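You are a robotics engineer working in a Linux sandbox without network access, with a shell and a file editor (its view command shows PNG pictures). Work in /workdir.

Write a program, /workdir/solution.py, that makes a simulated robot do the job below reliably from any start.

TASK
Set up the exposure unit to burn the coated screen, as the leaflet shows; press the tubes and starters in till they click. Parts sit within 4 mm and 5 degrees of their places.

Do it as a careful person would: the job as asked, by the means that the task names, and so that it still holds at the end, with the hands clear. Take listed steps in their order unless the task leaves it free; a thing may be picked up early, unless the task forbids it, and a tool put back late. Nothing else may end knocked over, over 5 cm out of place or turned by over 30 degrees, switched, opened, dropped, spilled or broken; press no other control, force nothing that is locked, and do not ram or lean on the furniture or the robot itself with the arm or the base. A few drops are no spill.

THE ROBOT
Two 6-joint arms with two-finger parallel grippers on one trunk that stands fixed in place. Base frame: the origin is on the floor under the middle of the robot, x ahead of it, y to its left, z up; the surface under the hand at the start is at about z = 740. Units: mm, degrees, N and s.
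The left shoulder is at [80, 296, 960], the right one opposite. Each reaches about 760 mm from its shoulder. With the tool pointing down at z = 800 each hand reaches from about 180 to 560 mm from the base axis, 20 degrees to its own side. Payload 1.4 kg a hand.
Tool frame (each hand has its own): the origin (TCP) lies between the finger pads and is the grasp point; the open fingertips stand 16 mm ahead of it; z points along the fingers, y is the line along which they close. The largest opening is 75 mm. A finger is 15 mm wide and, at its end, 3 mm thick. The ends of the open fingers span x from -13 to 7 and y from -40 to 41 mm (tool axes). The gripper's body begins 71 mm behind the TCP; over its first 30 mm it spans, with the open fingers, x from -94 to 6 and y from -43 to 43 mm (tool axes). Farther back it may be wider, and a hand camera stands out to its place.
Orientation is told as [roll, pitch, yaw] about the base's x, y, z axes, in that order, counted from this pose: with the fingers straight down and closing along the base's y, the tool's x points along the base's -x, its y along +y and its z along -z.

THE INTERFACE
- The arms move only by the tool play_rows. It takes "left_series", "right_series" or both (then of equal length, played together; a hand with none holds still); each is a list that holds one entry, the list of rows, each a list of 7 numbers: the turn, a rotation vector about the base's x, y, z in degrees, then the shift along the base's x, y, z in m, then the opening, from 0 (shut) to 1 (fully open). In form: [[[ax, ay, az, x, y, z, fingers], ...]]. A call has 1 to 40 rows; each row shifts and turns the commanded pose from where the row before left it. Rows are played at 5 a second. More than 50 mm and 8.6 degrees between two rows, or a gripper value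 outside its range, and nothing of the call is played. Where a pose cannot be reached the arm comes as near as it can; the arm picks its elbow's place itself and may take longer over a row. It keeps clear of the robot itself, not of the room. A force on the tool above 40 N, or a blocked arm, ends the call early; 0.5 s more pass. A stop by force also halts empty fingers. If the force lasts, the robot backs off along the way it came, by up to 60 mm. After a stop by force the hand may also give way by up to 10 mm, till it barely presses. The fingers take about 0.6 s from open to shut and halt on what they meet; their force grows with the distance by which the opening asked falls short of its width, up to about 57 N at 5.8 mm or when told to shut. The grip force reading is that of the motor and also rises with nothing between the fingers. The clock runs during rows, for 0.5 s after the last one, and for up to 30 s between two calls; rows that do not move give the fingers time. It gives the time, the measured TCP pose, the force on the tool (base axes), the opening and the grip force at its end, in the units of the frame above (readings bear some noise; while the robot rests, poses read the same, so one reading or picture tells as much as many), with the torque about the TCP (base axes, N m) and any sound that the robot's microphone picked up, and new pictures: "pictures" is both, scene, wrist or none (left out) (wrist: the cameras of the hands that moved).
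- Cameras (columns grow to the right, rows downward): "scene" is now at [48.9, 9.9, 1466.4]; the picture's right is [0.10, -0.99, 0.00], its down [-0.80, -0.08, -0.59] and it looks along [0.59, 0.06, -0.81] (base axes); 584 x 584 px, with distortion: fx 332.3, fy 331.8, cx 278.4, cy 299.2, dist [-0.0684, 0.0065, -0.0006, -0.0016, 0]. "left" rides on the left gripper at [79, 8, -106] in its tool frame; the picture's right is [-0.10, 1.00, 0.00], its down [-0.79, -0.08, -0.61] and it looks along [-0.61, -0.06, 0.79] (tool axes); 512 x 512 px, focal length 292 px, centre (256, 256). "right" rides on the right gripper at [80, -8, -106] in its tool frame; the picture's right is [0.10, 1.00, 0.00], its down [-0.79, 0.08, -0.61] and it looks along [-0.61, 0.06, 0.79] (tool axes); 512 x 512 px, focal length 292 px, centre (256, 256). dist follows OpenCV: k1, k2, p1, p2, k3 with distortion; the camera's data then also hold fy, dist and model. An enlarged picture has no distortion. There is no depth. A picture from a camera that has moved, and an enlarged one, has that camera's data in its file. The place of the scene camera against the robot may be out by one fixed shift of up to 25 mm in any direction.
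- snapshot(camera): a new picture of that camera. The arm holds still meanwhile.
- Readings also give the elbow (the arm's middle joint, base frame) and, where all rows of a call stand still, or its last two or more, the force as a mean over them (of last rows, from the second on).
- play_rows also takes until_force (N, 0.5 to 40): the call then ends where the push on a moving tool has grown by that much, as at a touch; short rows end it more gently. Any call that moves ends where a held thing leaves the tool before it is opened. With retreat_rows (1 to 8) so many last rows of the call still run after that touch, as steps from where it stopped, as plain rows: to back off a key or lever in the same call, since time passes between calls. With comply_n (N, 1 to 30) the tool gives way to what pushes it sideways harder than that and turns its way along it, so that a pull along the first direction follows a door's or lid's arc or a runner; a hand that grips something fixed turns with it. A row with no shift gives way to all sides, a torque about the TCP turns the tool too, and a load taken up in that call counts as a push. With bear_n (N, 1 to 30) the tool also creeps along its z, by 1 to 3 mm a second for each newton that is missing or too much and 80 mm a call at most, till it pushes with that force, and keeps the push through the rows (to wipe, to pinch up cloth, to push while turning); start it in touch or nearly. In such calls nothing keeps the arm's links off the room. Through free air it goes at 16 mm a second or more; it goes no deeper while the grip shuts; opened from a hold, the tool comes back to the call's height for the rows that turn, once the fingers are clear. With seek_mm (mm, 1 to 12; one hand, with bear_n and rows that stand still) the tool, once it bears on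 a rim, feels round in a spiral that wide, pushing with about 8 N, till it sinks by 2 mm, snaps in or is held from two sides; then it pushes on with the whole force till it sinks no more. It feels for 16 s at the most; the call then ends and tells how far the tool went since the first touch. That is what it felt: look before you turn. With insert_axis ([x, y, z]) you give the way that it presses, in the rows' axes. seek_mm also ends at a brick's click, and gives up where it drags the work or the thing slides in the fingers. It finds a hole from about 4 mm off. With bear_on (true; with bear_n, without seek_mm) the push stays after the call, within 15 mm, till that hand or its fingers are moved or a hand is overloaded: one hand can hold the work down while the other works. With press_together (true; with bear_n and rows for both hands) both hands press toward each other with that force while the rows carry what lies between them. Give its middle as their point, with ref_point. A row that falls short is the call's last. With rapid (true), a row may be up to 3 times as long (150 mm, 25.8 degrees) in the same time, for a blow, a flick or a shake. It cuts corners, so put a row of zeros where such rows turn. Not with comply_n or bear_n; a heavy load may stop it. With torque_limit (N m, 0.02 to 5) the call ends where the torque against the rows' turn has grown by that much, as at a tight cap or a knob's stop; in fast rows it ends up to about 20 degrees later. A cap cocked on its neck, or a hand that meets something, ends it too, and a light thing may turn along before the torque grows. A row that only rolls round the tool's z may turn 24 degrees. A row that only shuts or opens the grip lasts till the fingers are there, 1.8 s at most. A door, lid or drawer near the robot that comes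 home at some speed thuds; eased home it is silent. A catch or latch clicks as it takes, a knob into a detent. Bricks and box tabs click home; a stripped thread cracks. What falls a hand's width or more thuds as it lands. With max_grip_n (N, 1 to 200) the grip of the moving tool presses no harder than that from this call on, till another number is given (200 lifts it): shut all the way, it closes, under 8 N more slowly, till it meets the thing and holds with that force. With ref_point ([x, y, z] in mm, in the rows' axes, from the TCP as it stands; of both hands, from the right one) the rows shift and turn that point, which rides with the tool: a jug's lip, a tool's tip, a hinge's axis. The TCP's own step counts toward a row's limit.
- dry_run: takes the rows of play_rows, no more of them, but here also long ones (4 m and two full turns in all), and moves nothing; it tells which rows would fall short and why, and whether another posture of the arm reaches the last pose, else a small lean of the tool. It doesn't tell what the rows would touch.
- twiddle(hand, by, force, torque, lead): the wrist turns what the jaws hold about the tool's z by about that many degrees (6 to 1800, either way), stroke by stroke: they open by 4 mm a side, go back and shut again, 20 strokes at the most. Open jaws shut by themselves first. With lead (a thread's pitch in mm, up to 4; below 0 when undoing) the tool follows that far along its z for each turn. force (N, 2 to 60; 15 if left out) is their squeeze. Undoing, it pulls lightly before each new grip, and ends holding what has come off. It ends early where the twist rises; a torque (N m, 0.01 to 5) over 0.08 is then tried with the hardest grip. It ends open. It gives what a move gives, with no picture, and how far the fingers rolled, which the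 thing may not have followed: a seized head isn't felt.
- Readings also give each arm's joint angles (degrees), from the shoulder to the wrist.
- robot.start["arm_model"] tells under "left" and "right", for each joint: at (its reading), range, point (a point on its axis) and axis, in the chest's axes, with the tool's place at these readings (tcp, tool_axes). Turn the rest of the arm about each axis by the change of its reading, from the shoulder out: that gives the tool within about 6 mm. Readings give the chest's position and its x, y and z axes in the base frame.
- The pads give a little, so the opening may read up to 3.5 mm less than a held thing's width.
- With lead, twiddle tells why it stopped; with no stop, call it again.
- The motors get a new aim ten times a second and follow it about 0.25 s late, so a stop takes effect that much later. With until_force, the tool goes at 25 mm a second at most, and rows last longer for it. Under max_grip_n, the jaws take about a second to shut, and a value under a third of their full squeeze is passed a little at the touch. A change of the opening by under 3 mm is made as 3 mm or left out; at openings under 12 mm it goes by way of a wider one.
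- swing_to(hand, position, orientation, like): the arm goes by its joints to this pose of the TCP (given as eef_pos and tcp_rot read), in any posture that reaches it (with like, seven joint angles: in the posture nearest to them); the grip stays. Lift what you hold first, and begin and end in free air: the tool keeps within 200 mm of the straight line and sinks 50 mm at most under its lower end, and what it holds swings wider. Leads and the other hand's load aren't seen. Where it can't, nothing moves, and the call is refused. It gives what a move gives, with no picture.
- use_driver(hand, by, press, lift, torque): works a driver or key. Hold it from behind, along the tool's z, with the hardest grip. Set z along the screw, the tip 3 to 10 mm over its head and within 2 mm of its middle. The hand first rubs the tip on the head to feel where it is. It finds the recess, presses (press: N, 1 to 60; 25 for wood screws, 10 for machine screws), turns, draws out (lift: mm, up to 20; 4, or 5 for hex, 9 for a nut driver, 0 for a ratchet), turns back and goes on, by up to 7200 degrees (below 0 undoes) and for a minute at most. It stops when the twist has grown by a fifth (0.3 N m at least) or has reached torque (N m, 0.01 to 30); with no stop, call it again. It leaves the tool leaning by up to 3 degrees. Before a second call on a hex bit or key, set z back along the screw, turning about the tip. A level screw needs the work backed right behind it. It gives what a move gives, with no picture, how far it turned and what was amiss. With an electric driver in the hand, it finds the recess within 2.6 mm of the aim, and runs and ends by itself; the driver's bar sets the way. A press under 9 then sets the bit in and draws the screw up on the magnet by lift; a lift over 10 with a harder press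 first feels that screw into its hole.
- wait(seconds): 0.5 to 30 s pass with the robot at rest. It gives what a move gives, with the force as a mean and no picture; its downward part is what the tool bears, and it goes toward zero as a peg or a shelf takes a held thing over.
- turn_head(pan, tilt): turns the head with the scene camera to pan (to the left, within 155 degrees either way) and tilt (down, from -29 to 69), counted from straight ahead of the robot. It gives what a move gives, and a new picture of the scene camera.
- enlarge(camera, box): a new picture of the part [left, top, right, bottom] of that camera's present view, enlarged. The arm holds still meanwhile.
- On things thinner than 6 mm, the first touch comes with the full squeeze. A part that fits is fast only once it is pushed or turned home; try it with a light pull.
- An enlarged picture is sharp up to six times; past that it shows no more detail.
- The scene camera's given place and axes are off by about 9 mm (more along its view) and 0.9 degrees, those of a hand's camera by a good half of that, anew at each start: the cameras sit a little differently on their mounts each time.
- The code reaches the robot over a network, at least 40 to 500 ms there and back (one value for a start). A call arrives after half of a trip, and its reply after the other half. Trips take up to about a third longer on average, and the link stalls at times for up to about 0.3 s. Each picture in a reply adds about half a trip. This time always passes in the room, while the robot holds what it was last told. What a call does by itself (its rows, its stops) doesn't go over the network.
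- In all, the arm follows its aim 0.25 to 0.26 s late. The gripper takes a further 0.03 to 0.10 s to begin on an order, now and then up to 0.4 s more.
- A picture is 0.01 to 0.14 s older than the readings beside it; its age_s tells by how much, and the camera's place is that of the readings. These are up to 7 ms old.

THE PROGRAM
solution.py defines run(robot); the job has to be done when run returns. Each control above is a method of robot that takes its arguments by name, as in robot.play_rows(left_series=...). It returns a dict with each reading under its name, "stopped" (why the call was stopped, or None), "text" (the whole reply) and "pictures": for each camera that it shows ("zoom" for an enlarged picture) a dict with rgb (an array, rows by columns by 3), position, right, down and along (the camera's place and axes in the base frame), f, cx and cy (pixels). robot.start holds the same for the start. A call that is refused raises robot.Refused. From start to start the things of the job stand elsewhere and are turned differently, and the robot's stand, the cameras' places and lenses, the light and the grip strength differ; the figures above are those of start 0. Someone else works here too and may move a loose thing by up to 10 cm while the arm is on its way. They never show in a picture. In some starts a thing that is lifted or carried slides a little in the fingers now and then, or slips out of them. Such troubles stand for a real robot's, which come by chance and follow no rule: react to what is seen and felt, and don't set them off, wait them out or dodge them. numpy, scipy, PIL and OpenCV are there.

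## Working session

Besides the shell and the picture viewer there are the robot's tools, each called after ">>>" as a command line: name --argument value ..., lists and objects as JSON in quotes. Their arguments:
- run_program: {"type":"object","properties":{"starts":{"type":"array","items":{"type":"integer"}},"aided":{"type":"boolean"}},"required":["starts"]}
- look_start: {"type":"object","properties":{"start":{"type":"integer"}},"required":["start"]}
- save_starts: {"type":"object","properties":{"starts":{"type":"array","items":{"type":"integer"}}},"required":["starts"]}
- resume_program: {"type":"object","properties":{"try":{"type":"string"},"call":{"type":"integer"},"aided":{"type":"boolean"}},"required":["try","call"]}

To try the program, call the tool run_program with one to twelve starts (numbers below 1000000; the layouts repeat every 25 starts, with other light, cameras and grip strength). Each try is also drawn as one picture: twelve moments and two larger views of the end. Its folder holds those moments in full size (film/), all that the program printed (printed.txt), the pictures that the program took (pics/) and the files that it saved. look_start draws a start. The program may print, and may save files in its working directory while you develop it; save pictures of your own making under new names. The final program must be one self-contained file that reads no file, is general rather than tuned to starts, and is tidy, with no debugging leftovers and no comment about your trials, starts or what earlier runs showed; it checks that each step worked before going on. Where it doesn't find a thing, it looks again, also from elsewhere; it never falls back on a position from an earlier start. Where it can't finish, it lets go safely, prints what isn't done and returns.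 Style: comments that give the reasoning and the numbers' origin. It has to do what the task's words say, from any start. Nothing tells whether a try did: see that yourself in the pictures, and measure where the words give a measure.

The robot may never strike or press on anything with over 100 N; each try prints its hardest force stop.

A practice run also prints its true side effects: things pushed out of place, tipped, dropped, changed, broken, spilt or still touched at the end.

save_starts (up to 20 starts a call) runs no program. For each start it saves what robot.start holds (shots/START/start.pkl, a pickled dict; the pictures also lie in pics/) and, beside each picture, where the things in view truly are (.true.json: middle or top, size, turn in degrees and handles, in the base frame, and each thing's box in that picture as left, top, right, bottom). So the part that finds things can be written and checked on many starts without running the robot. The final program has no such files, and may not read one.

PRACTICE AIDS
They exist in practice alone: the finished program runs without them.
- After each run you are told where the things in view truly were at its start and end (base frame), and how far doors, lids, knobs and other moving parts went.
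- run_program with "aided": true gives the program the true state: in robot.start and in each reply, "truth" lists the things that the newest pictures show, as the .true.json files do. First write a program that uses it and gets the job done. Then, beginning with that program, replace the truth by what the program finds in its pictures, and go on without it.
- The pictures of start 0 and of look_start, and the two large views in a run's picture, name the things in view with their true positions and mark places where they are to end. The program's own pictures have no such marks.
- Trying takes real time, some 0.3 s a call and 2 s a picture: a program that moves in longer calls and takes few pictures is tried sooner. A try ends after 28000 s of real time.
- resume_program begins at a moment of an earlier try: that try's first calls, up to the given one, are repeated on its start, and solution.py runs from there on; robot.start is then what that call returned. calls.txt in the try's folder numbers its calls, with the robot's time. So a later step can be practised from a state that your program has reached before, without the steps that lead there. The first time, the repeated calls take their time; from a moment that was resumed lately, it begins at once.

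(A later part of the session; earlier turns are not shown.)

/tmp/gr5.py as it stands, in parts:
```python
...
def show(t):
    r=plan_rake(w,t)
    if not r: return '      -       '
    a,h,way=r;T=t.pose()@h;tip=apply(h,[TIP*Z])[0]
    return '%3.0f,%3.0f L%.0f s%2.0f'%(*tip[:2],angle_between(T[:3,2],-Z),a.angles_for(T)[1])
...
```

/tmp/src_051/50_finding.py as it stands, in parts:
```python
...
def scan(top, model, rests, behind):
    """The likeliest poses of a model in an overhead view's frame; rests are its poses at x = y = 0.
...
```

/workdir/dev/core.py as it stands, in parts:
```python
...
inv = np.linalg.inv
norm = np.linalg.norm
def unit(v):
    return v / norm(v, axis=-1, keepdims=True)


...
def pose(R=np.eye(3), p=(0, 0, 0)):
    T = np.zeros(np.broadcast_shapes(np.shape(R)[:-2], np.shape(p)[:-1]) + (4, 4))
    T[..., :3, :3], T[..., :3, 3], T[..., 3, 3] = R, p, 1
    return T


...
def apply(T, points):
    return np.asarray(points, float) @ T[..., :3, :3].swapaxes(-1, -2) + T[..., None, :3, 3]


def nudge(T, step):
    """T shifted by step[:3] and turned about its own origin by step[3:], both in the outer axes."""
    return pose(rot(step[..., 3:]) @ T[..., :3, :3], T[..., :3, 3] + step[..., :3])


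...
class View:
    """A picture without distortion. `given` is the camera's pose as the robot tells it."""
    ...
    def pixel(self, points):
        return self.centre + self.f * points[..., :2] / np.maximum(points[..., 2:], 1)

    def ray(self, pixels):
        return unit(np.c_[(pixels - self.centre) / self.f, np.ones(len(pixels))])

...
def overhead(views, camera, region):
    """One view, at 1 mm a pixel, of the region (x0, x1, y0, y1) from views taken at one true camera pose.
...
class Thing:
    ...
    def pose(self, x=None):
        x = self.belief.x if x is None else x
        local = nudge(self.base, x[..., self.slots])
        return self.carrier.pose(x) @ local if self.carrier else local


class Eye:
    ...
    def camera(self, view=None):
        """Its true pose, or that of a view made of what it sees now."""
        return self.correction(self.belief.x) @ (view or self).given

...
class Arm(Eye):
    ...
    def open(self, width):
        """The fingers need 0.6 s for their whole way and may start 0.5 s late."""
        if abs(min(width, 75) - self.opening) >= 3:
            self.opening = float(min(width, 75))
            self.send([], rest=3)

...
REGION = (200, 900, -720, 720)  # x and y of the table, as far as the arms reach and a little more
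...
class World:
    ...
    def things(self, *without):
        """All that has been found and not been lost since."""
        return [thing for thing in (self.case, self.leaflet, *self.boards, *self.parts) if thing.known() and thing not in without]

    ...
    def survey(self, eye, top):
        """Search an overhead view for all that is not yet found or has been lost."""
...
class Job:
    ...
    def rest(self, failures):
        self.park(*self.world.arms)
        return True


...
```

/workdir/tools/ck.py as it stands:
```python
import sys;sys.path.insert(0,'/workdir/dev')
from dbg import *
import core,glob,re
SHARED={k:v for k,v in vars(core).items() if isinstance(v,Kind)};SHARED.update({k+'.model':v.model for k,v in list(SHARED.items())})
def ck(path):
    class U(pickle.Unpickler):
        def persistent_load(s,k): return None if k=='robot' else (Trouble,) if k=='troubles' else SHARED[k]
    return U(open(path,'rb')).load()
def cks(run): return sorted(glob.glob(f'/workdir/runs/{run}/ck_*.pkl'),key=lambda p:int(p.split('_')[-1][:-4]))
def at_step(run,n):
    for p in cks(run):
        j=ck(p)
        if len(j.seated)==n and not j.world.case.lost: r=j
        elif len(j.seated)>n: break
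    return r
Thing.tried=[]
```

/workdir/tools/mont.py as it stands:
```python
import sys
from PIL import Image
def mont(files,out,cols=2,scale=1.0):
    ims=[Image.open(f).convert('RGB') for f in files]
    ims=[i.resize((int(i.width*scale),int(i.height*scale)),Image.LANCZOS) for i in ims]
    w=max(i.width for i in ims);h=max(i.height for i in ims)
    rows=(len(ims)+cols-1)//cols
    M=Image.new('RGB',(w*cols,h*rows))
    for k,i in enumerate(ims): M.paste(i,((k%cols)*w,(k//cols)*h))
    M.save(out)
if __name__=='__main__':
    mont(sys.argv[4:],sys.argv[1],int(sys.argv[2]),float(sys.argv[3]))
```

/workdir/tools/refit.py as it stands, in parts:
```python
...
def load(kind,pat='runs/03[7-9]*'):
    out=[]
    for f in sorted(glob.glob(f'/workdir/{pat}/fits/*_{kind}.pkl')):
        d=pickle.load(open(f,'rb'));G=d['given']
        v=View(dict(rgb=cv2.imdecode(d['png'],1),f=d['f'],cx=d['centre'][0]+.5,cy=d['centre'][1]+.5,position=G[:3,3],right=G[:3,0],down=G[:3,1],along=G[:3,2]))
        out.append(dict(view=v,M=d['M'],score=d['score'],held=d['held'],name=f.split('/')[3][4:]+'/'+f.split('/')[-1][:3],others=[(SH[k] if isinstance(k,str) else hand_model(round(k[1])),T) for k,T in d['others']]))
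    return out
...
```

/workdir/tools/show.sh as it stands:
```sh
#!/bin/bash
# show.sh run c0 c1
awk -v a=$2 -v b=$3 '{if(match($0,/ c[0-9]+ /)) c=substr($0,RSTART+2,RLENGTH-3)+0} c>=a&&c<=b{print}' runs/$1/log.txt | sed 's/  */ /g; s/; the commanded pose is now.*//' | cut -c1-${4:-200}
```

```bash
cd /workdir && head -40 runs/052_start40/calls.txt | cut -c1-200; cat runs/052_start40/pics/006_scene.json; cat runs/052_start40/pics/017_zoom.json; cat runs/052_start40/pics/000_scene.json;  python - <<'E'
import sys;sys.path.insert(0,'/workdir/tools')
from ck import *
for p in cks('052_start40'):
    j=ck(p);w=j.world;print(p,w.belief.x[w.head.offset].round(1),w.belief.x[w.head.mount].round(1),np.sqrt(np.diag(w.belief.P))[np.r_[w.head.offset,w.head.mount]].round(1))
    for a in w.arms: print('  ',a.name,w.belief.x[a.zeros].round(1),w.belief.x[a.offset].round(1),w.belief.x[a.mount].round(1))
    print('  ',[(t.kind.name,t.pose()[:3,3].round().tolist()) for t in w.things()])
E
```

```text
1 0.1 s enlarge
2 0.2 s enlarge
3 3.3 s play_rows
4 5.5 s play_rows
5 6.6 s turn_head
6 6.7 s enlarge
7 6.8 s enlarge
8 6.9 s enlarge
9 7.0 s enlarge
10 7.2 s enlarge
11 7.3 s enlarge
12 7.4 s enlarge
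13 7.5 s enlarge
14 14.8 s enlarge
15 18.7 s enlarge
16 20.2 s enlarge
17 21.3 s enlarge
18 22.5 s enlarge
19 22.7 s enlarge
20 22.9 s enlarge
21 26.4 s enlarge
22 27.8 s enlarge
23 27.9 s enlarge
24 28.1 s enlarge
25 29.3 s enlarge
26 29.4 s enlarge
27 29.6 s enlarge
28 30.4 s enlarge
29 30.6 s enlarge
30 34.9 s play_rows
31 35.0 s enlarge
32 42.3 s play_rows
33 42.4 s snapshot
34 49.2 s play_rows
35 53.4 s play_rows
36 53.5 s enlarge
37 60.9 s play_rows
38 61.0 s enlarge
39 67.1 s play_rows
40 72.1 s play_rows
{"position": [42.5, 8.8, 1460.0], "right": [0.099, -0.9951, 0.0], "down": [-0.8437, -0.0839, -0.5303], "along": [0.5277, 0.0525, -0.8478], "f": 290.6, "cx": 278.4, "cy": 299.2, "fy": 290.2, "dist": [-0.0684, 0.0065, -0.0006, -0.0016, 0], "model": "radial", "age_s": 0.038}{"position": [42.5, 8.8, 1460.0], "right": [0.099, -0.9951, 0.0], "down": [-0.8437, -0.0839, -0.5302], "along": [0.5276, 0.0525, -0.8478], "f": 1112.7, "cx": 672.8, "cy": 583.5, "age_s": 0.048}{"position": [50.6, 9.6, 1468.2], "right": [0.0988, -0.9951, 0.0], "down": [-0.7934, -0.0788, -0.6035], "along": [0.6006, 0.0596, -0.7973], "f": 290.6, "cx": 278.4, "cy": 299.2, "fy": 290.2, "dist": [-0.0684, 0.0065, -0.0006, -0.0016, 0], "model": "radial", "age_s": 0.049}/workdir/runs/052_start40/ck_2.pkl [0. 0. 0.] [0. 0. 0. 0. 0. 0.] [12.  12.  12.   5.   5.   8.   0.6  0.6  0.6]
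   left [0. 0. 0. 0. 0. 0.] [0. 0. 0.] [ 0.4 -1.4 10.2  0.   0.1  0.2]
   right [-0. -0.  0. -0.  0.  0.] [-0.  0.  0.] [ 1.3 -1.6  4.9  0.   0.1  0.2]
   []
/workdir/runs/052_start40/ck_94.pkl [  1.4  -1.5 -15.9] [ 0.3  1.3  6.3 -0.6  0.1  0.2] [6.1 6.  6.5 4.7 4.7 6.7 0.2 0.3 0.3]
   left [-0.5  0.8 -0.5  0.6 -1.1 -0.6] [-0.8  4.1 -1.6] [ 0.3 -1.6 10.4 -0.1  0.1  0.2]
   right [ 0.7  1.1 -2.   2.  -2.3 -3.1] [ 0.8 -4.5 -4.2] [ 1.1 -2.   5.2 -0.1  0.1  0.2]
   [('case', [471.0, 30.0, 740.0]), ('leaflet', [822.0, 49.0, 740.0]), ('board', [581.0, 318.0, 740.0]), ('lamp board', [562.0, -309.0, 740.0]), ('glass', [730.0, 396.0, 747.0]), ('film', [665.0, -251.0, 743.0]), ('screen', [482.0, 455.0, 745.0]), ('pad', [727.0, -407.0, 743.0]), ('tube', [549.0, -257.0, 742.0]), ('tube', [443.0, -242.0, 750.0]), ('tube', [584.0, -399.0, 749.0]), ('starter', [447.0, -401.0, 752.0]), ('starter', [448.0, -566.0, 746.0]), ('starter', [508.0, -460.0, 754.0]), ('weight', [636.0, 244.0, 763.0]), ('weight', [545.0, 206.0, 763.0])]
/workdir/runs/052_start40/ck_128.pkl [  1.9  -2.1 -16.1] [ 0.4  1.2  6.4 -0.6  0.   0.2] [6.1 6.  6.5 4.7 4.7 6.7 0.2 0.3 0.3]
   left [-0.4  0.8 -0.5  0.6 -1.1 -0.6] [-0.6  3.4 -1.6] [ 0.3 -1.6 10.3 -0.1  0.1  0.2]
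   right [ 0.4  0.4 -1.6  2.1 -2.  -2.8] [ 0.7 -3.3 -3.1] [ 1.1 -1.5  5.2  0.1  0.1  0.2]
   [('case', [470.0, 28.0, 740.0]), ('leaflet', [822.0, 49.0, 740.0]), ('board', [582.0, 318.0, 740.0]), ('lamp board', [563.0, -309.0, 740.0]), ('glass', [730.0, 395.0, 747.0]), ('film', [665.0, -251.0, 745.0]), ('screen', [482.0, 455.0, 745.0]), ('pad', [727.0, -407.0, 745.0]), ('tube', [549.0, -256.0, 744.0]), ('tube', [425.0, 51.0, 768.0]), ('tube', [583.0, -398.0, 750.0]), ('starter', [447.0, -399.0, 754.0]), ('starter', [447.0, -564.0, 748.0]), ('starter', [508.0, -458.0, 755.0]), ('weight', [636.0, 244.0, 763.0]), ('weight', [545.0, 206.0, 763.0])]
/workdir/runs/052_start40/ck_179.pkl [  3.3  -4.1 -16.1] [ 0.8  1.1  6.7 -0.6 -0.1  0. ] [6.  5.8 6.4 4.7 4.6 6.7 0.2 0.2 0.3]
   left [-0.3  0.8 -0.4  0.5 -1.1 -0.5] [ 0.3  2.3 -1.6] [ 0.3 -1.6 10.4 -0.1  0.1  0.2]
   right [ 0.5  0.3 -0.5  0.9 -1.7 -2.6] [ 2.  -4.2 -2.1] [ 1.3 -0.8  4.9  0.3  0.1  0.2]
   [('case', [472.0, 27.0, 740.0]), ('leaflet', [824.0, 49.0, 740.0]), ('board', [583.0, 318.0, 740.0]), ('lamp board', [565.0, -309.0, 740.0]), ('glass', [731.0, 395.0, 747.0]), ('film', [666.0, -251.0, 746.0]), ('screen', [483.0, 454.0, 745.0]), ('pad', [729.0, -406.0, 746.0]), ('tube', [551.0, -256.0, 745.0]), ('tube', [426.0, 50.0, 768.0]), ('tube', [471.0, 51.0, 768.0]), ('starter', [449.0, -399.0, 755.0]), ('starter', [451.0, -565.0, 748.0]), ('starter', [510.0, -458.0, 757.0]), ('weight', [637.0, 243.0, 763.0]), ('weight', [546.0, 205.0, 763.0])]<stdin>:4: RuntimeWarning: invalid value encountered in sqrt
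```

>>> save_starts --starts '[40]'

```text
shots/40: start.pkl, pics/000_scene.true.json, pics/000_right.true.json, pics/000_left.true.json
```

```bash
cd /workdir && cat dev/dbg.py; ls runs/052_start40/pics | sed -n 40,70p
```

```text
from core import *
import pickle,time,json
from PIL import Image
np.set_printoptions(precision=2,suppress=True,linewidth=170)
def draw(view,items,zoom=1,text='',gamma=.75):
    """items: (model, M, others)"""
    im=cv2.resize((255*(view.rgb/255.)**gamma).astype(np.uint8),None,fx=zoom,fy=zoom,interpolation=cv2.INTER_CUBIC)
    for model,M,others in items:
        if not len(model.edges): continue
        P,n,pairs,w=view.samples(model,M,others,5)
        if not len(P): continue
        u=view.pixel(apply(M,P));s,pl=view.peaks(u,n,pairs,3);like=(s*np.exp(-.5*(pl/1.2)**2)).max(1)
        for q,l in zip(u,like): cv2.circle(im,tuple(int(x*16) for x in((q+.5)*zoom-.5)),16,(0,255,0) if l>.4 else (255,0,0),-1,shift=4)
    cv2.putText(im,text,(5,20),0,.6,(255,255,0),2)
    return im
def sheet(ims,cols,f='/workdir/v/a.png',size=None):
    if size: ims=[cv2.resize(i,(size,size),interpolation=cv2.INTER_AREA) for i in ims]
    h=max(i.shape[0] for i in ims);n=max(i.shape[1] for i in ims);M=np.zeros((h*((len(ims)+cols-1)//cols),n*cols,3),np.uint8)
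    for k,i in enumerate(ims): M[k//cols*h:k//cols*h+i.shape[0],k%cols*n:k%cols*n+i.shape[1]]=i
    Image.fromarray(M).save(f)
def readpose(r,h): return pose(Rotation.from_euler('xyz',r[h+'_tcp_rot'],degrees=True).as_matrix()@DOWN[:3,:3],r[h+'_eef_pos'])
STARTS=[0,1,2,3,4,5,7,8,11,12,13,14]
022_zoom.png
023_zoom.json
023_zoom.png
024_zoom.json
024_zoom.png
026_zoom.json
026_zoom.png
027_zoom.json
027_zoom.png
028_zoom.json
028_zoom.png
029_zoom.json
029_zoom.png
030_zoom.json
030_zoom.png
031_zoom.json
031_zoom.png
032_zoom.json
032_zoom.png
033_zoom.json
033_zoom.png
036_zoom.json
036_zoom.png
039_left.json
039_left.png
043_zoom.json
043_zoom.png
046_zoom.json
046_zoom.png
050_zoom.json
050_zoom.png
```

```bash
cd /workdir && cat > tools/replay.py <<'E'
"""replay the pictures of a run's first survey offline"""
import sys;sys.path.insert(0,'/workdir/tools')
from ck import *
def pic(p):
    d=json.load(open(p[:-4]+'.json'));d['rgb']=np.array(Image.open(p).convert('RGB'));return d
def pics(run): return [(int(p.split('/')[-1][:3]),p.split('_')[-1][:-4],p) for p in sorted(glob.glob(f'/workdir/runs/{run}/pics/*.png'))]
E
python - <<'E'
import sys;sys.path.insert(0,'/workdir/tools')
from replay import *
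run='052_start40'
j=ck(cks(run)[0]);w=j.world
P=[p for p in pics(run) if 6<=p[0]<=33]
V=[View(pic(p[2])) for p in P]
print([p[0] for p in P])
w.head.given=V[0].given
top=overhead(V[:9],w.head.camera(),REGION)
it=iter(V[9:]);w.head.picture=lambda *a:next(it)
truth=json.load(open('shots/40/pics/000_scene.true.json'))['things']
_l=World.learn;R=[]
def learn(w,eye,view,th,fit):
    M=fit.M;Mfree=nudge(M,np.linalg.solve(fit.info+1e-6*np.eye(6),fit.pull))
    r=_l(w,eye,view,th,fit)
    name={'glass':'plate','film':'positive'}.get(th.kind.name,th.kind.name)
    T=min((t for t in truth if t['name'].endswith(name)),key=lambda t:norm(th.pose()[:2,3]-t['centre'][:2]))
    mid=(th.model.corners.max(0)+th.model.corners.min(0))/2
    R.append((th.kind.name,apply(M,[mid])[0],np.array(T['centre'])))
    u=unit(M[:3,3]);C=np.linalg.pinv(fit.info)
    print(th.kind.name,'%.2f'%fit.score,'dist %.0f free %.0f'%(norm(M[:3,3]),norm(Mfree[:3,3])),'sd %.1f'%np.sqrt(u@C[:3,:3]@u),th.pose()[:3,3].round(),T['centre'],w.belief.x[w.head.offset].round(),w.belief.x[w.head.mount][:3].round())
    return r
World.learn=learn
w.survey(w.head,top)
from scipy.optimize import least_squares
G=V[0].given
def res(x): return np.concatenate([(unit(apply(inv(nudge(G,x)),[t])[0])-unit(m))*900 for _,m,t in R])
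s=least_squares(res,np.zeros(6),loss='soft_l1');print(s.x,np.abs(s.fun).mean())
for n,m,t in R: print(n,'true dist %.0f seen %.0f'%(norm(apply(inv(nudge(G,s.x)),[t])[0]),norm(m)))
E
```

```text
[6, 7, 8, 9, 10, 11, 12, 13, 14, 15, 17, 18, 20, 21, 22, 23, 24, 26, 27, 28, 29, 30, 31, 32, 33]
case 0.88 dist 851 free 851 sd 0.5 [530.  12. 740.] [529.0, 8.0, 772.0] [  0.  -0. -15.] [0. 1. 6.]
glass 0.85 dist 1048 free 1046 sd 1.7 [733. 399. 742.] [726.0, 397.0, 764.0] [  0.   0. -17.] [-0.  2.  6.]
film 0.74 dist 979 free 967 sd 6.4 [ 674. -254.  728.] [662.0, -249.0, 755.0] [  0.   0. -17.] [-0.  2.  6.]
screen 0.83 dist 963 free 957 sd 7.5 [498. 468. 721.] [480.0, 448.0, 759.0] [  0.   0. -17.] [-0.  2.  7.]
pad 0.76 dist 1079 free 1063 sd 12.6 [ 742. -410.  722.] [726.0, -400.0, 772.0] [  0.   0. -18.] [-0.  2.  7.]
tube 0.88 dist 1001 free 1002 sd 93.6 [ 595. -408.  726.] [580.0, -390.0, 757.0] [  0.  -0. -18.] [0. 2. 7.]
tube 0.80 dist 857 free 862 sd 42.9 [ 455. -247.  728.] [443.0, -237.0, 761.0] [  0.  -0. -18.] [0. 2. 7.]
tube 0.81 dist 912 free 906 sd 28.5 [ 556. -258.  727.] [538.0, -247.0, 761.0] [  0.   0. -18.] [0. 2. 7.]
starter 0.92 dist 967 free 951 sd 12.5 [ 518. -465.  731.] [508.0, -452.0, 759.0] [  0.  -0. -18.] [0. 2. 7.]
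starter 0.95 dist 996 free 985 sd 16.2 [ 452. -565.  731.] [451.0, -556.0, 750.0] [  0.  -0. -18.] [0. 2. 7.]
starter 0.89 dist 914 free 898 sd 18.4 [ 455. -403.  731.] [447.0, -393.0, 759.0] [  0.  -0. -18.] [0. 2. 7.]
weight 0.86 dist 891 free 886 sd 12.4 [567. 217. 737.] [545.0, 206.0, 767.0] [  0.  -0. -18.] [0. 2. 7.]
weight 0.86 dist 961 free 957 sd 14.8 [660. 256. 735.] [634.0, 244.0, 767.0] [  0.  -0. -18.] [0. 2. 7.]
[  0.99  -1.61 -25.06  -0.39   0.18   0.41] 0.5512050586479808
case true dist 822 seen 824
glass true dist 1033 seen 1038
film true dist 954 seen 974
screen true dist 917 seen 955
pad true dist 1035 seen 1063
tube true dist 951 seen 1001
tube true dist 821 seen 857
tube true dist 874 seen 912
starter true dist 940 seen 967
starter true dist 976 seen 996
starter true dist 883 seen 914
weight true dist 859 seen 891
weight true dist 922 seen 961
```

```bash
cd /workdir && cat src/50_finding.py
```

```text
# ------------------------------------------------------------------------------------------------
# Finding things anywhere on the table, in a picture that is redrawn as if taken straight down.
# ------------------------------------------------------------------------------------------------

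STRAIGHT_DOWN = np.c_[-Y, -X, -Z]  # the axes of the redrawn picture
BACKDROP = Model([(block(-4000, 4000, -4000, 4000, 2000, 2001), 'room')])  # of no particular colour


def overhead(views, camera, region):
    """One view, at 1 mm a pixel, of the region (x0, x1, y0, y1) from views taken at one true camera pose.

    The first view is the whole picture; the others are enlargements, each with its own exposure.
    """
    x0, x1, y0, y1 = region
    eye = camera[:3, 3]
    f, size = eye[2] - TABLE, (int(y1 - y0), int(x1 - x0))
    centre = np.array([y1 - eye[1], x1 - eye[0]])
    to_rays = camera[:3, :3].T @ STRAIGHT_DOWN @ np.array([[1, 0, -centre[0]], [0, 1, -centre[1]], [0, 0, f]])
    total, shares, whole = 0, 0, None
    for view in views:
        warp = np.array([[view.f, 0, view.centre[0]], [0, view.f, view.centre[1]], [0, 0, 1]]) @ to_rays
        feather = np.float32(np.outer(*(np.hanning(n) for n in view.size[::-1])))
        rgb, share = (cv2.warpPerspective(image, warp, size, flags=cv2.INTER_LINEAR | cv2.WARP_INVERSE_MAP)
                      for image in (np.float32(view.rgb), feather))
        if whole is None:
            whole, share = rgb, share * 1e-4
        elif share.max() > .01:
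            rgb *= whole[share > .01].mean(0) / rgb[share > .01].mean(0)
        total, shares = total + rgb * share[..., None], shares + share[..., None]
    rgb = np.uint8(np.clip(total / np.maximum(shares, 1e-12), 0, 255))
    right, down, along, position = (views[0].given @ inv(camera) @ pose(STRAIGHT_DOWN, eye))[:3].T
    return View(dict(rgb=rgb, f=f, cx=centre[0] + .5, cy=centre[1] + .5, position=position, right=right, down=down, along=along))


def scan(top, model, rests, behind):
    """The likeliest poses of a model in an overhead view's frame; rests are its poses at x = y = 0.

    Seen straight down, a thing that slides over the table keeps its outline, but for the way its
    upright sides show. So one outline serves for a patch of some 350 mm.
    """
    scale = int(np.clip(model.radius / 15, 2, 6))  # larger things leave more slack between two yaws
    to_camera, found = inv(pose(STRAIGHT_DOWN, (0, 0, TABLE + top.f))), []
    patches = np.ceil(top.size / 350).astype(int)
    half = (top.size / patches / scale / 2).astype(int) + 1
    for index in np.ndindex(*patches):
        middle = (np.array(index) + .5) * top.size / patches
        best, which = np.zeros(2 * half[::-1], np.float32), np.zeros(2 * half[::-1], int)
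        for k, rest in enumerate(rests):
            M = to_camera @ rest
            M[:2, 3] = (middle - top.centre) * M[2, 3] / top.f
            points, normals, pairs, weights = top.samples(model, M, behind, 2 * scale)
            corners = np.round((top.pixel(apply(M, points)) + .5) / scale - .5).astype(int) - half
            scores = np.zeros_like(best)
            for corner, pair, direction, weight in zip(corners, pairs.T, sorted_direction(normals), weights):
                edges = top.response(scale, *pair, direction)
                (left, up), (right, down) = np.maximum(corner, 0), np.minimum(corner + 2 * half, edges.shape[::-1])
                scores[up - corner[1]:down - corner[1], left - corner[0]:right - corner[0]] += \
                    edges[up:down, left:right] * np.float32(weight / weights.sum())
            which[scores > best] = k
            best = np.maximum(best, scores)
        peaks = np.argwhere((best >= cv2.dilate(best, np.ones((9, 9), np.uint8))) & (best > .2))
        for row, column in peaks:
            M = to_camera @ rests[which[row, column]]
            M[:2, 3] = (middle + (np.array([column, row]) - half) * scale - top.centre) * M[2, 3] / top.f
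            found.append((best[row, column], M))
    top.maps.clear()
    return [M for _, M in sorted(found, key=lambda entry: -entry[0])]


def stencils(top, evidence, outside, yaws):
    """Poses at which a shape best has evidence (-1 to 1) for it within 25 mm of its outline, and none as far outside.

    outside(u, v) is the distance from the shape, with u to the right and v toward the robot. Each
    pose comes with the share of full marks that it got, and lies 300 mm to the side of the others.
    """
    evidence = cv2.resize(np.float32(evidence), None, fx=.5, fy=.5, interpolation=cv2.INTER_AREA)
    u, v = np.meshgrid(*[np.arange(-120, 121) * 2] * 2)
    scores = []
    for c, s in zip(np.cos(np.radians(yaws)), np.sin(np.radians(yaws))):
        distance = outside(c * u - s * v, s * u + c * v)
        marks = np.float32(-np.sign(distance) * (np.abs(distance) < 25))
        scores.append(cv2.filter2D(evidence, -1, marks / np.abs(marks).sum(), borderType=cv2.BORDER_CONSTANT))
    scores = np.array(scores)
    while True:
        k, row, column = np.unravel_index(scores.argmax(), scores.shape)
        middle = 2 * np.array([column, row]) + .5 - top.centre
        yield pose(STRAIGHT_DOWN.T, (*middle, top.f)) @ turn(Z, yaws[k] - 90), scores.max()
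        scores[:, :, max(column - 150, 0):column + 150] = 0


def grained_boards(top, free):
    """The left and right board in an overhead view's frame. Their grain runs across the table's."""
    brightness = cv2.GaussianBlur(np.ascontiguousarray(tone(top.rgb)[..., 0]), (0, 0), 1.2)
    grain = np.float32(cv2.medianBlur(np.uint8(np.clip(np.abs(cv2.Sobel(brightness, -1, 1, 0)) * 1500, 0, 255)), 7))
    level = 2.5 * np.percentile(grain, 25) + 1  # a quarter of the view is surely bare table
    # A board is 300 by 340 mm; with their blur and shadow its sides seem 11 mm farther out.
    found = stencils(top, free * np.clip(grain / level - 1, -1, 1),
                     lambda u, v: np.maximum(np.abs(u) - 163, np.abs(v) - 173), np.arange(-12, 13))
    return sorted((shift(*-M[:2, 3] * 9 / top.f) @ M for M, _ in itertools.islice(found, 2)), key=lambda M: M[0, 3])


def white_leaflet(top, free, case):
    """The leaflet's foot in an overhead view's frame, or None. Paper is as bright as wood, and far less red."""
    tones = tone(top.smooth)
    tones -= np.median(tones, (0, 1))
    paper = np.where((tones[..., 0] > -.2) & (tones[..., 1:].sum(2) < -.25), 1, -1)
    (column, row), (rows, columns) = top.pixel(case[:3, 3]), np.indices(free.shape)
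    behind_case = (rows < row) & (np.abs(columns - column) < 500)  # a pale floor or laundry is much like paper
    M, score = next(stencils(top, free * paper * behind_case,
                             lambda u, v: np.where(v > -60, np.maximum(np.abs(u) - 218, v), 99), np.arange(-30, 31, 2)))
    return M if score > .35 else None
```

```bash
cd /workdir && cat > /tmp/e.py <<'E'
import sys;sys.path.insert(0,"/workdir/tools");from ed import *
f='src/50_finding.py'
sub(f,'''def scan(top, model, rests, behind):
    """The likeliest poses of a model in an overhead view's frame; rests are its poses at x = y = 0.

    Seen straight down, a thing that slides over the table keeps its outline, but for the way its
    upright sides show. So one outline serves for a patch of some 350 mm.
    """''','''def scan(top, camera, model, rests, behind):
    """The likeliest poses of a model in an overhead view's frame; rests are its poses at x = y = 0.

    Seen straight down, a thing that slides over the table keeps its outline, but for the way its
    upright sides show. So one outline serves for a patch of some 350 mm. `camera` may have been
    corrected since the view was drawn, so each find is slid along its ray to its rest's true height.
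    """''')
sub(f,'''            M = to_camera @ rests[which[row, column]]
            M[:2, 3] = (middle + (np.array([column, row]) - half) * scale - top.centre) * M[2, 3] / top.f
''','''            rest, ray = rests[which[row, column]], top.ray([middle + (np.array([column, row]) - half) * scale])[0]
            M = pose((to_camera @ rest)[:3, :3], ray * (rest[2, 3] - camera[2, 3]) / (camera[2, :3] @ ray))
''')
f='src/70_world.py'
sub(f,'scan(top, model, rests,','scan(top, camera, model, rests,')
E
python /tmp/e.py && python tools/build.py && cat > tools/rs.py <<'E'
import sys;sys.path.insert(0,'/workdir/tools')
from replay import *
run='052_start40'
j=ck(cks(run)[0]);w=j.world
P=[p for p in pics(run) if 6<=p[0]<=33]
V=[View(pic(p[2])) for p in P]
w.head.given=V[0].given
top=overhead(V[:9],w.head.camera(),REGION)
def pick(p,m):
    c=apply(inv(w.head.camera()),[p.mean(0)])[0]
    return min(V[9:],key=lambda v:norm(v.pixel(c)-v.size/2)/v.f)
w.head.picture=pick
truth=json.load(open('shots/40/pics/000_scene.true.json'))['things']
_l=World.learn
def learn(w,eye,view,th,fit):
    r=_l(w,eye,view,th,fit)
    name={'glass':'plate','film':'positive'}.get(th.kind.name,th.kind.name)
    T=min((t for t in truth if t['name'].endswith(name)),key=lambda t:norm(th.pose()[:2,3]-t['centre'][:2]))
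    mid=(th.model.corners.max(0)+th.model.corners.min(0))/2
    print(th.kind.name,'%.2f'%fit.score,(apply(th.pose(),[mid])[0]-T['centre']).round(),w.belief.x[w.head.offset].round(),w.belief.x[w.head.mount][:3].round())
    return r
World.learn=learn
w.survey(w.head,top)
E
python tools/rs.py; ls runs/052_start111 runs/052_start111/ov | tr '\n' ' '; grep -n -E ">> (rake|advance|carry)|!!" runs/052_start111/log.txt | tail -30
```

```text
1965 lines
case 0.88 [1. 4. 1.] [  0.  -0. -15.] [0. 1. 6.]
glass 0.87 [3. 2. 1.] [  0.   0. -16.] [0. 1. 6.]
film 0.87 [-1.  2. -1.] [  0.   0. -16.] [0. 1. 6.]
screen 0.94 [ 6.  6. -1.] [  0.   0. -16.] [-0.  1.  6.]
pad 0.91 [-4.  2. -1.] [  0.   0. -16.] [-0.  1.  6.]
tube 0.91 [-3.  2. -3.] [  0.   0. -16.] [-0.  1.  6.]
tube 0.85 [ 0.  2. -6.] [  0.   0. -16.] [-0.  1.  6.]
tube 0.86 [ 2.  2. -6.] [  0.   0. -16.] [-0.  1.  6.]
starter 0.94 [-4.  2. -2.] [  0.   0. -16.] [-0.  1.  6.]
starter 0.91 [-10.   9.   6.] [  0.   0. -15.] [-0.  1.  6.]
starter 0.93 [-3.  3. -2.] [  0.   0. -15.] [0. 1. 6.]
weight 0.95 [ 4.  4. -2.] [  0.   0. -15.] [0. 1. 6.]
weight 0.95 [ 4.  4. -2.] [  0.   0. -15.] [0. 1. 6.]
runs/052_start111: calls.txt ck_100.pkl ck_127.pkl ck_157.pkl ck_186.pkl ck_2.pkl ck_261.pkl ck_340.pkl ck_415.pkl ck_445.pkl ck_490.pkl film film.png fits log.txt ov pics printed.txt solution.py  runs/052_start111/ov: 001.jpg 002.jpg 003.jpg 004.jpg 005.jpg 006.jpg 007.jpg 008.jpg 009.jpg 010.jpg 011.jpg 012.jpg 013.jpg 014.jpg 015.jpg 016.jpg 017.jpg 018.jpg 019.jpg 020.jpg 021.jpg 022.jpg 023.jpg 024.jpg 025.jpg 026.jpg 027.jpg 028.jpg 029.jpg 030.jpg 031.jpg 032.jpg 033.jpg 034.jpg 035.jpg 036.jpg 037.jpg 038.jpg 039.jpg 040.jpg 041.jpg 042.jpg 043.jpg 044.jpg 045.jpg 046.jpg 047.jpg 048.jpg 049.jpg 050.jpg 051.jpg 052.jpg 053.jpg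 054.jpg 055.jpg 056.jpg 057.jpg 058.jpg 059.jpg 060.jpg 061.jpg 062.jpg 063.jpg 064.jpg 065.jpg 066.jpg 067.jpg 068.jpg 069.jpg 070.jpg 071.jpg 072.jpg 073.jpg 074.jpg 075.jpg 076.jpg 077.jpg 078.jpg 079.jpg 080.jpg 1072:!! rake Trouble('the film cannot be brought to its place') 
1073:!! advance Trouble('the film cannot be brought to its place') 
1074:>> advance 1 c490 13:57:18
1077:>> rake film c490 13:57:18
1078:!! rake Trouble('the film cannot be brought to its place') 
1079:!! advance Trouble('the film cannot be brought to its place') 
1080:>> advance 2 c490 13:57:20
1083:>> rake film c490 13:57:20
1084:!! rake Trouble('the film cannot be brought to its place') 
1085:!! advance Trouble('the film cannot be brought to its place') 
1086:>> advance 3 c490 13:57:22
1089:>> rake film c490 13:57:22
1090:!! rake Trouble('the film cannot be brought to its place') 
1091:!! advance Trouble('the film cannot be brought to its place') 
1092:>> advance 4 c490 13:57:24
1095:>> rake film c490 13:57:24
1096:!! rake Trouble('the film cannot be brought to its place') 
1097:!! advance Trouble('the film cannot be brought to its place') 
1098:>> advance 5 c490 13:57:26
1101:>> rake film c490 13:57:26
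1102:!! rake Trouble('the film cannot be brought to its place') 
1103:!! advance Trouble('the film cannot be brought to its place') 
1104:>> advance 6 c490 13:57:28
1107:>> rake film c490 13:57:28
1108:!! rake Trouble('the film cannot be brought to its place') 
1109:!! advance Trouble('the film cannot be brought to its place') 
1110:>> advance 7 c490 13:57:30
1113:>> rake film c490 13:57:30
1114:!! rake Trouble('the film cannot be brought to its place') 
1115:!! advance Trouble('the film cannot be brought to its place') 
```

```bash
cd /workdir && python tools/mont.py v/a.png 3 0.9 runs/052_start111/ov/077.jpg runs/052_start111/ov/079.jpg runs/052_start111/ov/080.jpg; python tools/mont.py v/b.png 1 0.9 runs/052_start111/ov/001.jpg
```

```text
(no output)
```

View /workdir/v/b.png

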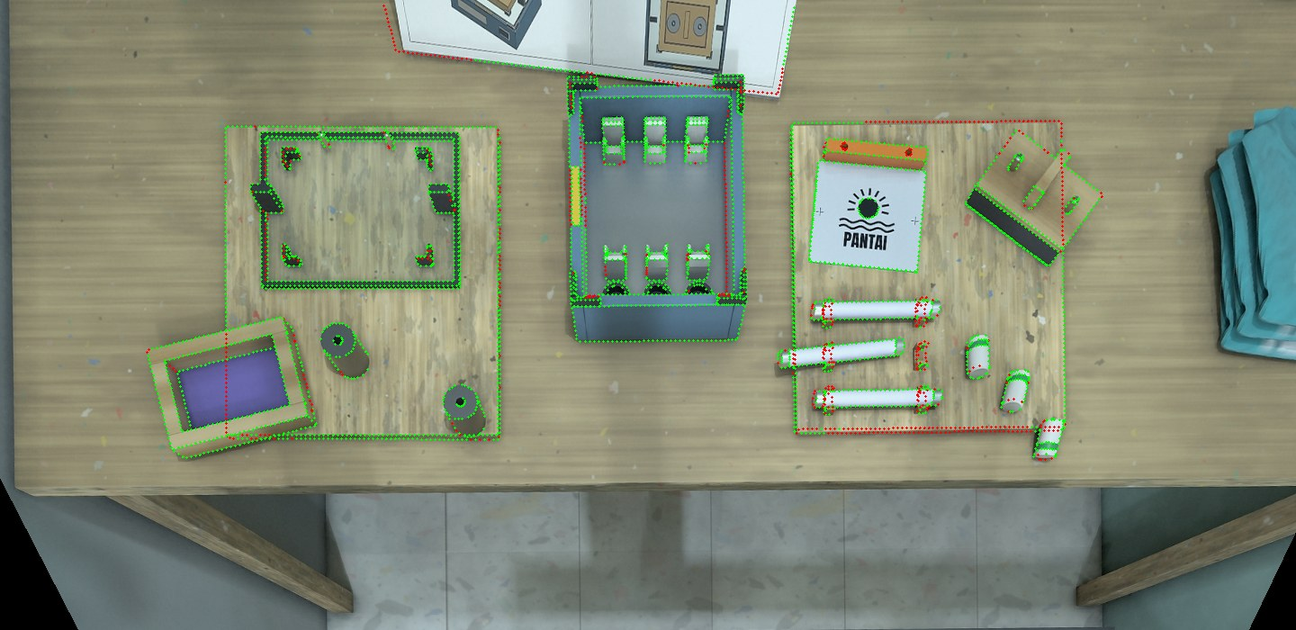

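View /workdir/v/a.png

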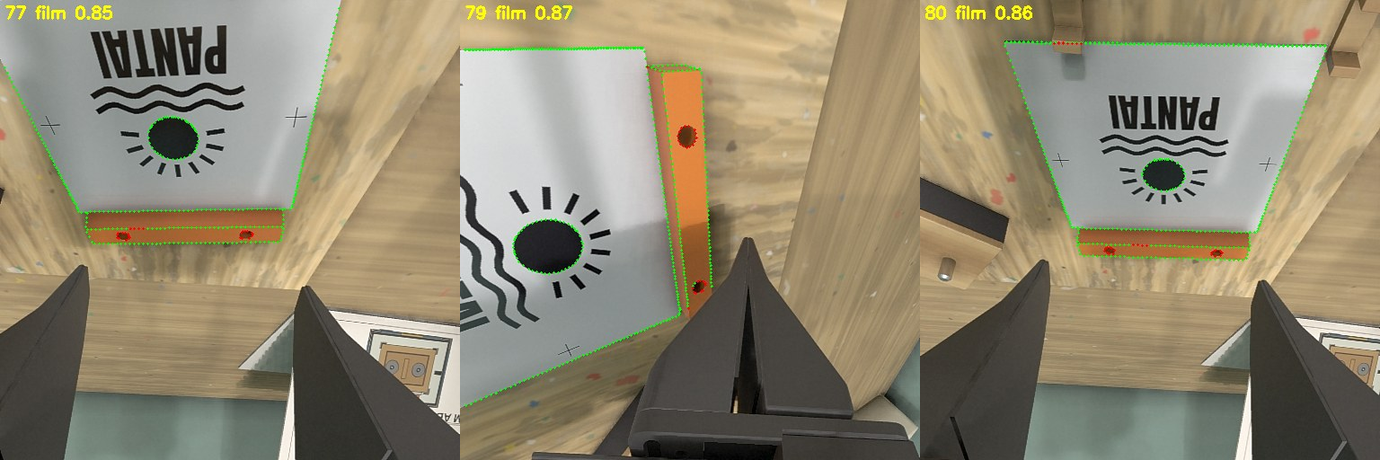

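```bash
cd /workdir && grep -l "missed the film" runs/*/log.txt; for r in $(ls -d runs/04[0-9]_* runs/052*); do [ -f $r/log.txt ] && awk -v r=$r '/>> carry Leg/{leg=$0} /look[0-9]+ (left|right) film/{f=1} /w 60|w 59\.|w 60\./{c=1} /<< grip|!! grip/{if(f&&c) print r, leg, $0; f=0;c=0} />> grip/{f=0;c=0}' $r/log.txt; done | cut -c1-200 | head -60
```

```text
runs/025_start11/log.txt
runs/025_start14/log.txt
runs/038_start36/log.txt
runs/041_start36/log.txt
runs/048_start15/log.txt
runs/048_start86/log.txt
runs/040_start36 >> carry Leg(right 10.6 last=True lean 40) glass c532 10:58:17 << grip True
runs/041_start36  !! grip Trouble('the fingers missed the film') 
runs/041_start36  << grip False
runs/041_start36  << grip True
runs/048_start15 >> carry Leg(right 16.8 last=True lean 40) glass c520 12:24:45 << grip True
runs/048_start19 >> carry Leg(right 13.1 last=False lean 30) glass c428 12:24:06 << grip True
runs/048_start20 >> carry Leg(right 6.8 last=True lean 0) glass c359 12:19:09 << grip True
runs/048_start21 >> carry Leg(right 14.1 last=True lean 40) glass c407 12:23:54 << grip True
runs/048_start86 >> carry Leg(right 12.3 last=True lean 40) glass c447 12:24:33 !! grip Trouble('the fingers missed the film') 
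runs/048_start86 >> carry Leg(right 10.8 last=True lean 40) glass c473 12:25:32 << grip True
```

```bash
cd /workdir && tools/show.sh 048_start86 447 492 170 | grep -v -E "overviews|displacement"; cat dev/drop.py
```

```text
>> advance 0 c447 12:24:33
>> carry Leg(right 12.3 last=True lean 40) glass c447 12:24:33
>> grip Leg(right 12.3 last=True lean 40) c447 12:24:33
 r c448 t756 at [ 581.3 -254.7 838.9] lag [0.9 0.6 3.4] [-0. -0.5 0.3 -0.3 0.1 -0.2] sp66 F [-0. 1. -0.] w 59.8
 r c449 t759 at [ 650.3 -262.9 817.9] lag [ 0.5 -2.6 -2.9] [-0.4 0.5 -0.3 -0.1 0.6 0.4] sp35 F [10. 0. -1.] w 59.8
 look83 right film True sc [0.89] n 475 innov [ 1.2 -1.1 0.3 0.2 -0.2 -0.2] moved [ 0.6 -0.5 0. 0.1 -0.1 -0.1]
 r c451 t760 at [ 657.5 -263.6 783.4] lag [ 1.1 -1.5 -3.1] [-0.2 0.5 -0.1 -0.5 0.4 0.3] sp30 F [0. 0. 2.] w 59.8
 miss [ 0.7 1.3 -0.1 -0.1 -0.2 0. ]
 look84 right film True sc [0.88] n 503 innov [ 0.4 -0.2 -0. 0. 0. -0.1] moved [ 0.2 -0.1 -0. -0. -0. -0. ]
 r c453 t762 at [ 661.2 -261.5 775.2] lag [ 1.4 -0.8 -4.5] [-0.1 0.8 -0.5 -0.4 0.2 0.2] sp28 F [-2. 0. 0.] w 59.8
 miss [ 0.3 0.7 -1.4 -0.1 0.1 -0.1]
 r c454 t762 at [ 662.9 -260.1 767.2] lag [ 2. -0.3 -4.4] [ 0. 1. -0.9 -0.2 -0.2 -0.1] sp26 F [-2. -0. 1.] w 59.8
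 miss [ 0.7 0.6 0.1 -0.2 0.1 -0.3]
 r c455 t763 at [ 666.7 -258.6 762.4] lag [ 0.3 -0.4 -4.3] [-0.1 0.6 -0.1 -0.4 0.2 -0.1] sp23 F [-4. -0. 0.] w 59.8
 miss [-1.6 -0.1 0.1 0.3 0.1 0.1]
 r c456 t768 at [ 674.7 -256.4 770. ] lag [ -7.7 -2.6 -11.9] [-0.2 0.8 0.3 0.9 -0.1 0.1] sp23 F [ 2. -0. 1.] w 0.3
!! grip Trouble('the fingers missed the film') 
!! carry Trouble('the fingers missed the film') 
!! advance Trouble('the fingers missed the film') 
>> empty_hand c456 12:24:48
 r c457 t770 at [ 676.2 -255.9 770.6] lag [-1.1 -1. -4.9] [-0.1 0.4 0.3 -0.4 0.2 -0. ] sp22 F [-2. -1. 0.] w 0.3
>> let_go . c457 12:24:49
 r c458 t771 at [ 676. -256.4 769.2] lag [-0.9 -0.5 -3.5] [-0.1 0.3 0.1 -0.2 0.2 -0. ] sp23 F [0. 1. 0.] w 59.8
 r c459 t772 at [ 670.4 -258.1 783.3] lag [-0.1 -1.5 1.7] [-0.2 -0.4 0.6 -0.3 0.2 0. ] sp26 F [ 5. 0. -2.] w 59.8
 miss [-0.7 -1. 6. -0. -0.2 0.1]
 r c460 t774 at [ 661. -262.7 813.6] lag [-0.2 -1.7 -0.5] [-0.3 0.1 -0.1 0.1 0.4 0.1] sp33 F [ 8. 0. -1.] w 59.8
 miss [-1. -1.3 3.6 0.1 0. 0.2]
<< let_go None
<< empty_hand None
>> inspect case c460 12:24:52
 l c461 t775 at [ 298.7 386.7 1206.2] lag [-0.8 -1.2 0.2] [-0.3 0. -0.2 0.4 0.2 0.3] sp60 F [-1. 1. -1.] w 74.9
 r c462 t781 at [ 303.7 -387. 1205.6] lag [-2.3 -0.9 -2.2] [-0.6 -0.7 1.2 -0.4 0.4 0.4] sp58 F [ 1. -0. -0.] w 59.8
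 l c463 t786 at [484.5 59.2 883.4] lag [-0.6 -0.8 -1.6] [-0.1 0.1 0.2 -0.3 -0.2 -0.3] sp93 F [-3. 2. 1.] w 74.9
 look85 left case True sc [0.59, 0.59] n 1077 innov [-1.2 -0.5 -0.8 -0.4 0.2 -0.1] moved [-0. 0. -0. -0. 0. 0.]
<< inspect None
>> inspect film c464 12:25:02
 r c465 t788 at [ 302.9 -386.5 1206.1] lag [-1.5 -1.4 -2.7] [-0.6 -0.6 1.2 -0.5 0.4 0.3] sp58 F [1. 0. 0.] w 74.9
 l c466 t792 at [ 304.9 388. 1201.5] lag [-2.2 -0.4 1.3] [ 0.3 0. -0.6 0.7 -0.3 -0.1] sp63 F [ 0. -0. -0.] w 74.9
 r c467 t797 at [ 595.4 -253. 844.5] lag [-0.2 -0.8 -5.5] [-0.2 0.4 0.5 -0.8 0.2 -0.1] sp54 F [-5. -1. 1.] w 74.9
 look86 right film False sc [0.11, 0.45] n 527 innov [ 11.7 14.9 3.5 3.7 0.2 -21. ] moved [0. 0. 0. 0. 0. 0.]
 r c469 t805 at [ 625.9 -290.1 838.1] lag [-0.3 -2.1 -1.4] [-0.3 0.1 0.2 -0.2 0.2 -0. ] sp19 F [ 2. 0. -0.] w 74.9
 look87 right film True sc [0.11, 0.93] n 482 innov [ 18.8 18.8 -0.2 -0.2 0.6 -22.8] moved [ 18.4 18.5 -0.2 -0.3 0.6 -22.7]
<< inspect None
>> review c470 12:25:19
 r c471 t812 at [ 302.7 -386.4 1204. ] lag [-0.7 -2.3 -1.4] [-0.7 -0.3 0.7 -0.5 0.4 0.6] sp60 F [ 2. -2. 6.] w 74.9
 l c472 t817 at [486. 51.8 917.7] lag [-1.7 -1.6 -3.2] [-0.2 0.1 0.5 -0.5 -0.3 -0.1] sp76 F [0. 0. 1.] w 74.9
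 look88 left glass True sc [0.71, 0.71] n 885 innov [-1.2 0.3 -0.1 0.1 0.3 0.4] moved [-0.2 -0. 0. 0. 0. 0.2]
<< review None
>> advance 1 c473 12:25:31
>> carry Leg(right 10.8 last=True lean 40) glass c473 12:25:32
>> grip Leg(right 10.8 last=True lean 40) c473 12:25:32
 r c474 t820 at [ 301.7 -387.5 1203.4] lag [ 0.3 -1.2 -0.8] [-0.5 -0.2 0.6 -0.5 0.4 0.3] sp60 F [ 1. -0. -0.] w 60.2
 l c475 t824 at [ 304.6 388.3 1200.6] lag [-1. -1.3 0.9] [-0.3 -0.1 -0.2 0.3 0.3 0.3] sp63 F [ 0. -1. -1.] w 74.9
 r c476 t830 at [ 646.1 -290.4 811. ] lag [ 1.2 1.8 -2.2] [ 0.1 0.4 -0.3 -0.3 0.4 0.5] sp42 F [8. 1. 0.] w 60.2
 look89 right film True sc [0.84] n 472 innov [ 0.8 3.1 -0. 0.1 -0.5 -0. ] moved [ 0.4 1.5 0.1 0. -0.3 0. ]
 r c478 t832 at [ 655.7 -273.8 782. ] lag [ 2.5 -0.3 -1.8] [-0.1 0.5 -0.3 -0.6 0.2 -0.1] sp36 F [-12. 0. 3.] w 60.2
 miss [ 1.4 -2.4 0.6 0.1 -0.2 -0.7]
 look90 right film True sc [0.81] n 459 innov [-0.1 1. -0.5 0.2 -0.5 -0. ] moved [-0. 0.3 -0.1 0.1 -0.1 0. ]
 r c480 t833 at [ 662.3 -274.3 774. ] lag [ 0. -0.1 -3.2] [-0.1 0.4 0. -0.4 0.3 -0.2] sp35 F [ 8. -1. -2.] w 60.2
 miss [-2.3 0. -1.4 0.1 0.5 -0.1]
 r c481 t834 at [ 660.6 -273.9 766. ] lag [ 1.6 0.4 -3.1] [ 0. 0.8 -0.8 -0. 0. -0.3] sp35 F [-1. 0. 2.] w 60.2
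 miss [ 1.6 0.5 0.1 -0.2 -0. -0.1]
 r c482 t835 at [ 663.2 -272.5 759.9] lag [ 2.1 0.2 -1.6] [-0. 0.6 -0.8 -0. 0.1 0.1] sp32 F [-14. 0. 2.] w 60.2
 miss [ 0.6 -0.4 1.6 -0.2 -0.2 0.3]
 r c483 t839 at [ 670.3 -272.4 765.5] lag [-5. 0.1 -7.2] [-0. 0.5 0.1 0.7 0.1 -0. ] sp30 F [-1. -0. 1.] w 13.3
<< grip True
>> lift c483 12:25:51
 r c484 t840 at [ 666.5 -271.2 774.8] lag [ 5.7 -1. 11.2] [-0.1 -0.9 -0.3 -0.5 0.2 0.1] sp28 F [-4. -0. -3.] w 13.3
 miss [ 3.6 -1.3 13. 0. -1.4 -0.1]
 r c485 t842 at [ 670.9 -272.2 801.4] lag [ 4.5 -1.3 7.5] [-0.2 -0.1 -1. 0.2 0.3 0.1] sp29 F [12. -0. -2.] w 13.3
 miss [-0.8 -0.5 -4. 0.1 0.6 0.1]
 look91 right film True sc [0.75, 0.76] n 358 innov [ 8.3 0.5 0.7 0.5 -0.1 -1.4] moved [ 7.9 0.2 0.8 0.4 -0.2 -1.5]
<< lift None
>> lower glass c486 12:25:55
 r c487 t847 at [503.5 -56.2 864.3] lag [ 2.2 -0.1 -2.7] [-0. 0.3 0.5 -1.4 -0.4 -0.1] sp108 F [ 1. -0. 1.] w 13.3
 look92 right case True sc [0.44] n 711 innov [-0.5 0.7 -0.1 0.2 0.2 -0. ] moved [ 0. 0. -0. 0. 0. 0.]
 look92 right glass True sc [0.87] n 534 innov [ 0.2 -0.5 -0.1 -0.2 -0. -0. ] moved [ 0.1 -0.4 -0. -0.1 -0. -0. ]
 look92 right film True sc [0.64, 0.73] n 288 innov [ 0.2 0.2 -1.6 -0.5 2.5 0.3] moved [ 0.1 0.2 -1.6 -0.5 2.4 0.3]
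 r c489 t848 at [499.5 -59. 845.2] lag [ 2.2 -0.3 -2.3] [-0. 0.3 0.4 -1.4 -0.5 -0. ] sp126 F [ 6. 2. -0.] w 13.3
 miss [ 0.4 -0.1 0.2 -0.1 -0.1 0. ]
 look93 right case True sc [0.61] n 631 innov [ 0.2 0.7 0.2 0.2 -0.1 0.1] moved [ 0. 0. -0. 0. -0. 0.]
 look93 right glass True sc [0.84] n 595 innov [-0.4 0.1 -0.2 -0.2 0.1 0.1] moved [-0.2 0. -0. -0. 0. 0. ]
 look93 right film True sc [0.71, 0.71] n 290 innov [-0. -0.6 -0.2 -0.1 0. -0.1] moved [ 0. -0.3 -0.1 -0.1 0. -0.1]
 r c491 t850 at [499.6 -59.5 841.1] lag [ 2.4 0.8 -1.9] [ 0.1 0.3 0.4 -1.5 -0.4 0.2] sp127 F [-2. -1. 1.] w 13.3
 miss [ 0.2 1.1 0.4 0. -0.1 0.3]
 r c492 t851 at [499.6 -58.5 839.2] lag [ 2.6 0.9 -3.1] [-0. 0.4 0.5 -1.8 -0.1 0.5] sp127 F [1. 0. 0.] w 13.3
 miss [ 0.3 0.1 -1.2 0. 0. 0.2]
import sys
sys.path.insert(0,'/workdir/dev')
from hooks import *
def inject(robot,kinds,seed=0,skip={}):
    rng=np.random.default_rng(int(abs(robot.start['left_eef_pos'][0])*10)+seed);todo=set(kinds);_go=Job.go
    def go(job,arm,T):
        th=arm.held
        if th and job.leg.last and th.kind.name in todo and sum(t.kind is th.kind for t in job.seated)>=skip.get(th.kind.name,0):
            todo.remove(th.kind.name)
            for _ in range(50):
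                G=nudge(T,np.r_[rng.uniform(-55,55,2),0,0,0,rng.uniform(-40,40)]);G[2,3]+=max(0,(TABLE+75-apply(G@inv(arm.pose())@th.pose(),th.model.corners)[:,2].min()))
                if strain(arm,G)<3: break
            _go(job,arm,G);arm.held=None;arm.open(arm.width+12);arm.held=th
            t=truth(robot,th.kind,th.pose()[:3,3]);log('DROPPED',th.kind.name,t and (t['centre'],t.get('turn')));snap(robot,arm.name,'dropped')
            arm.shut(th.kind.squeeze)
        _go(job,arm,T)
    Job.go=go
def run(robot):
    robot=Counted(robot);inject(robot,'tube starter glass film screen pad weight'.split(),0,dict(tube=1,starter=1))
    core.run(robot)
```

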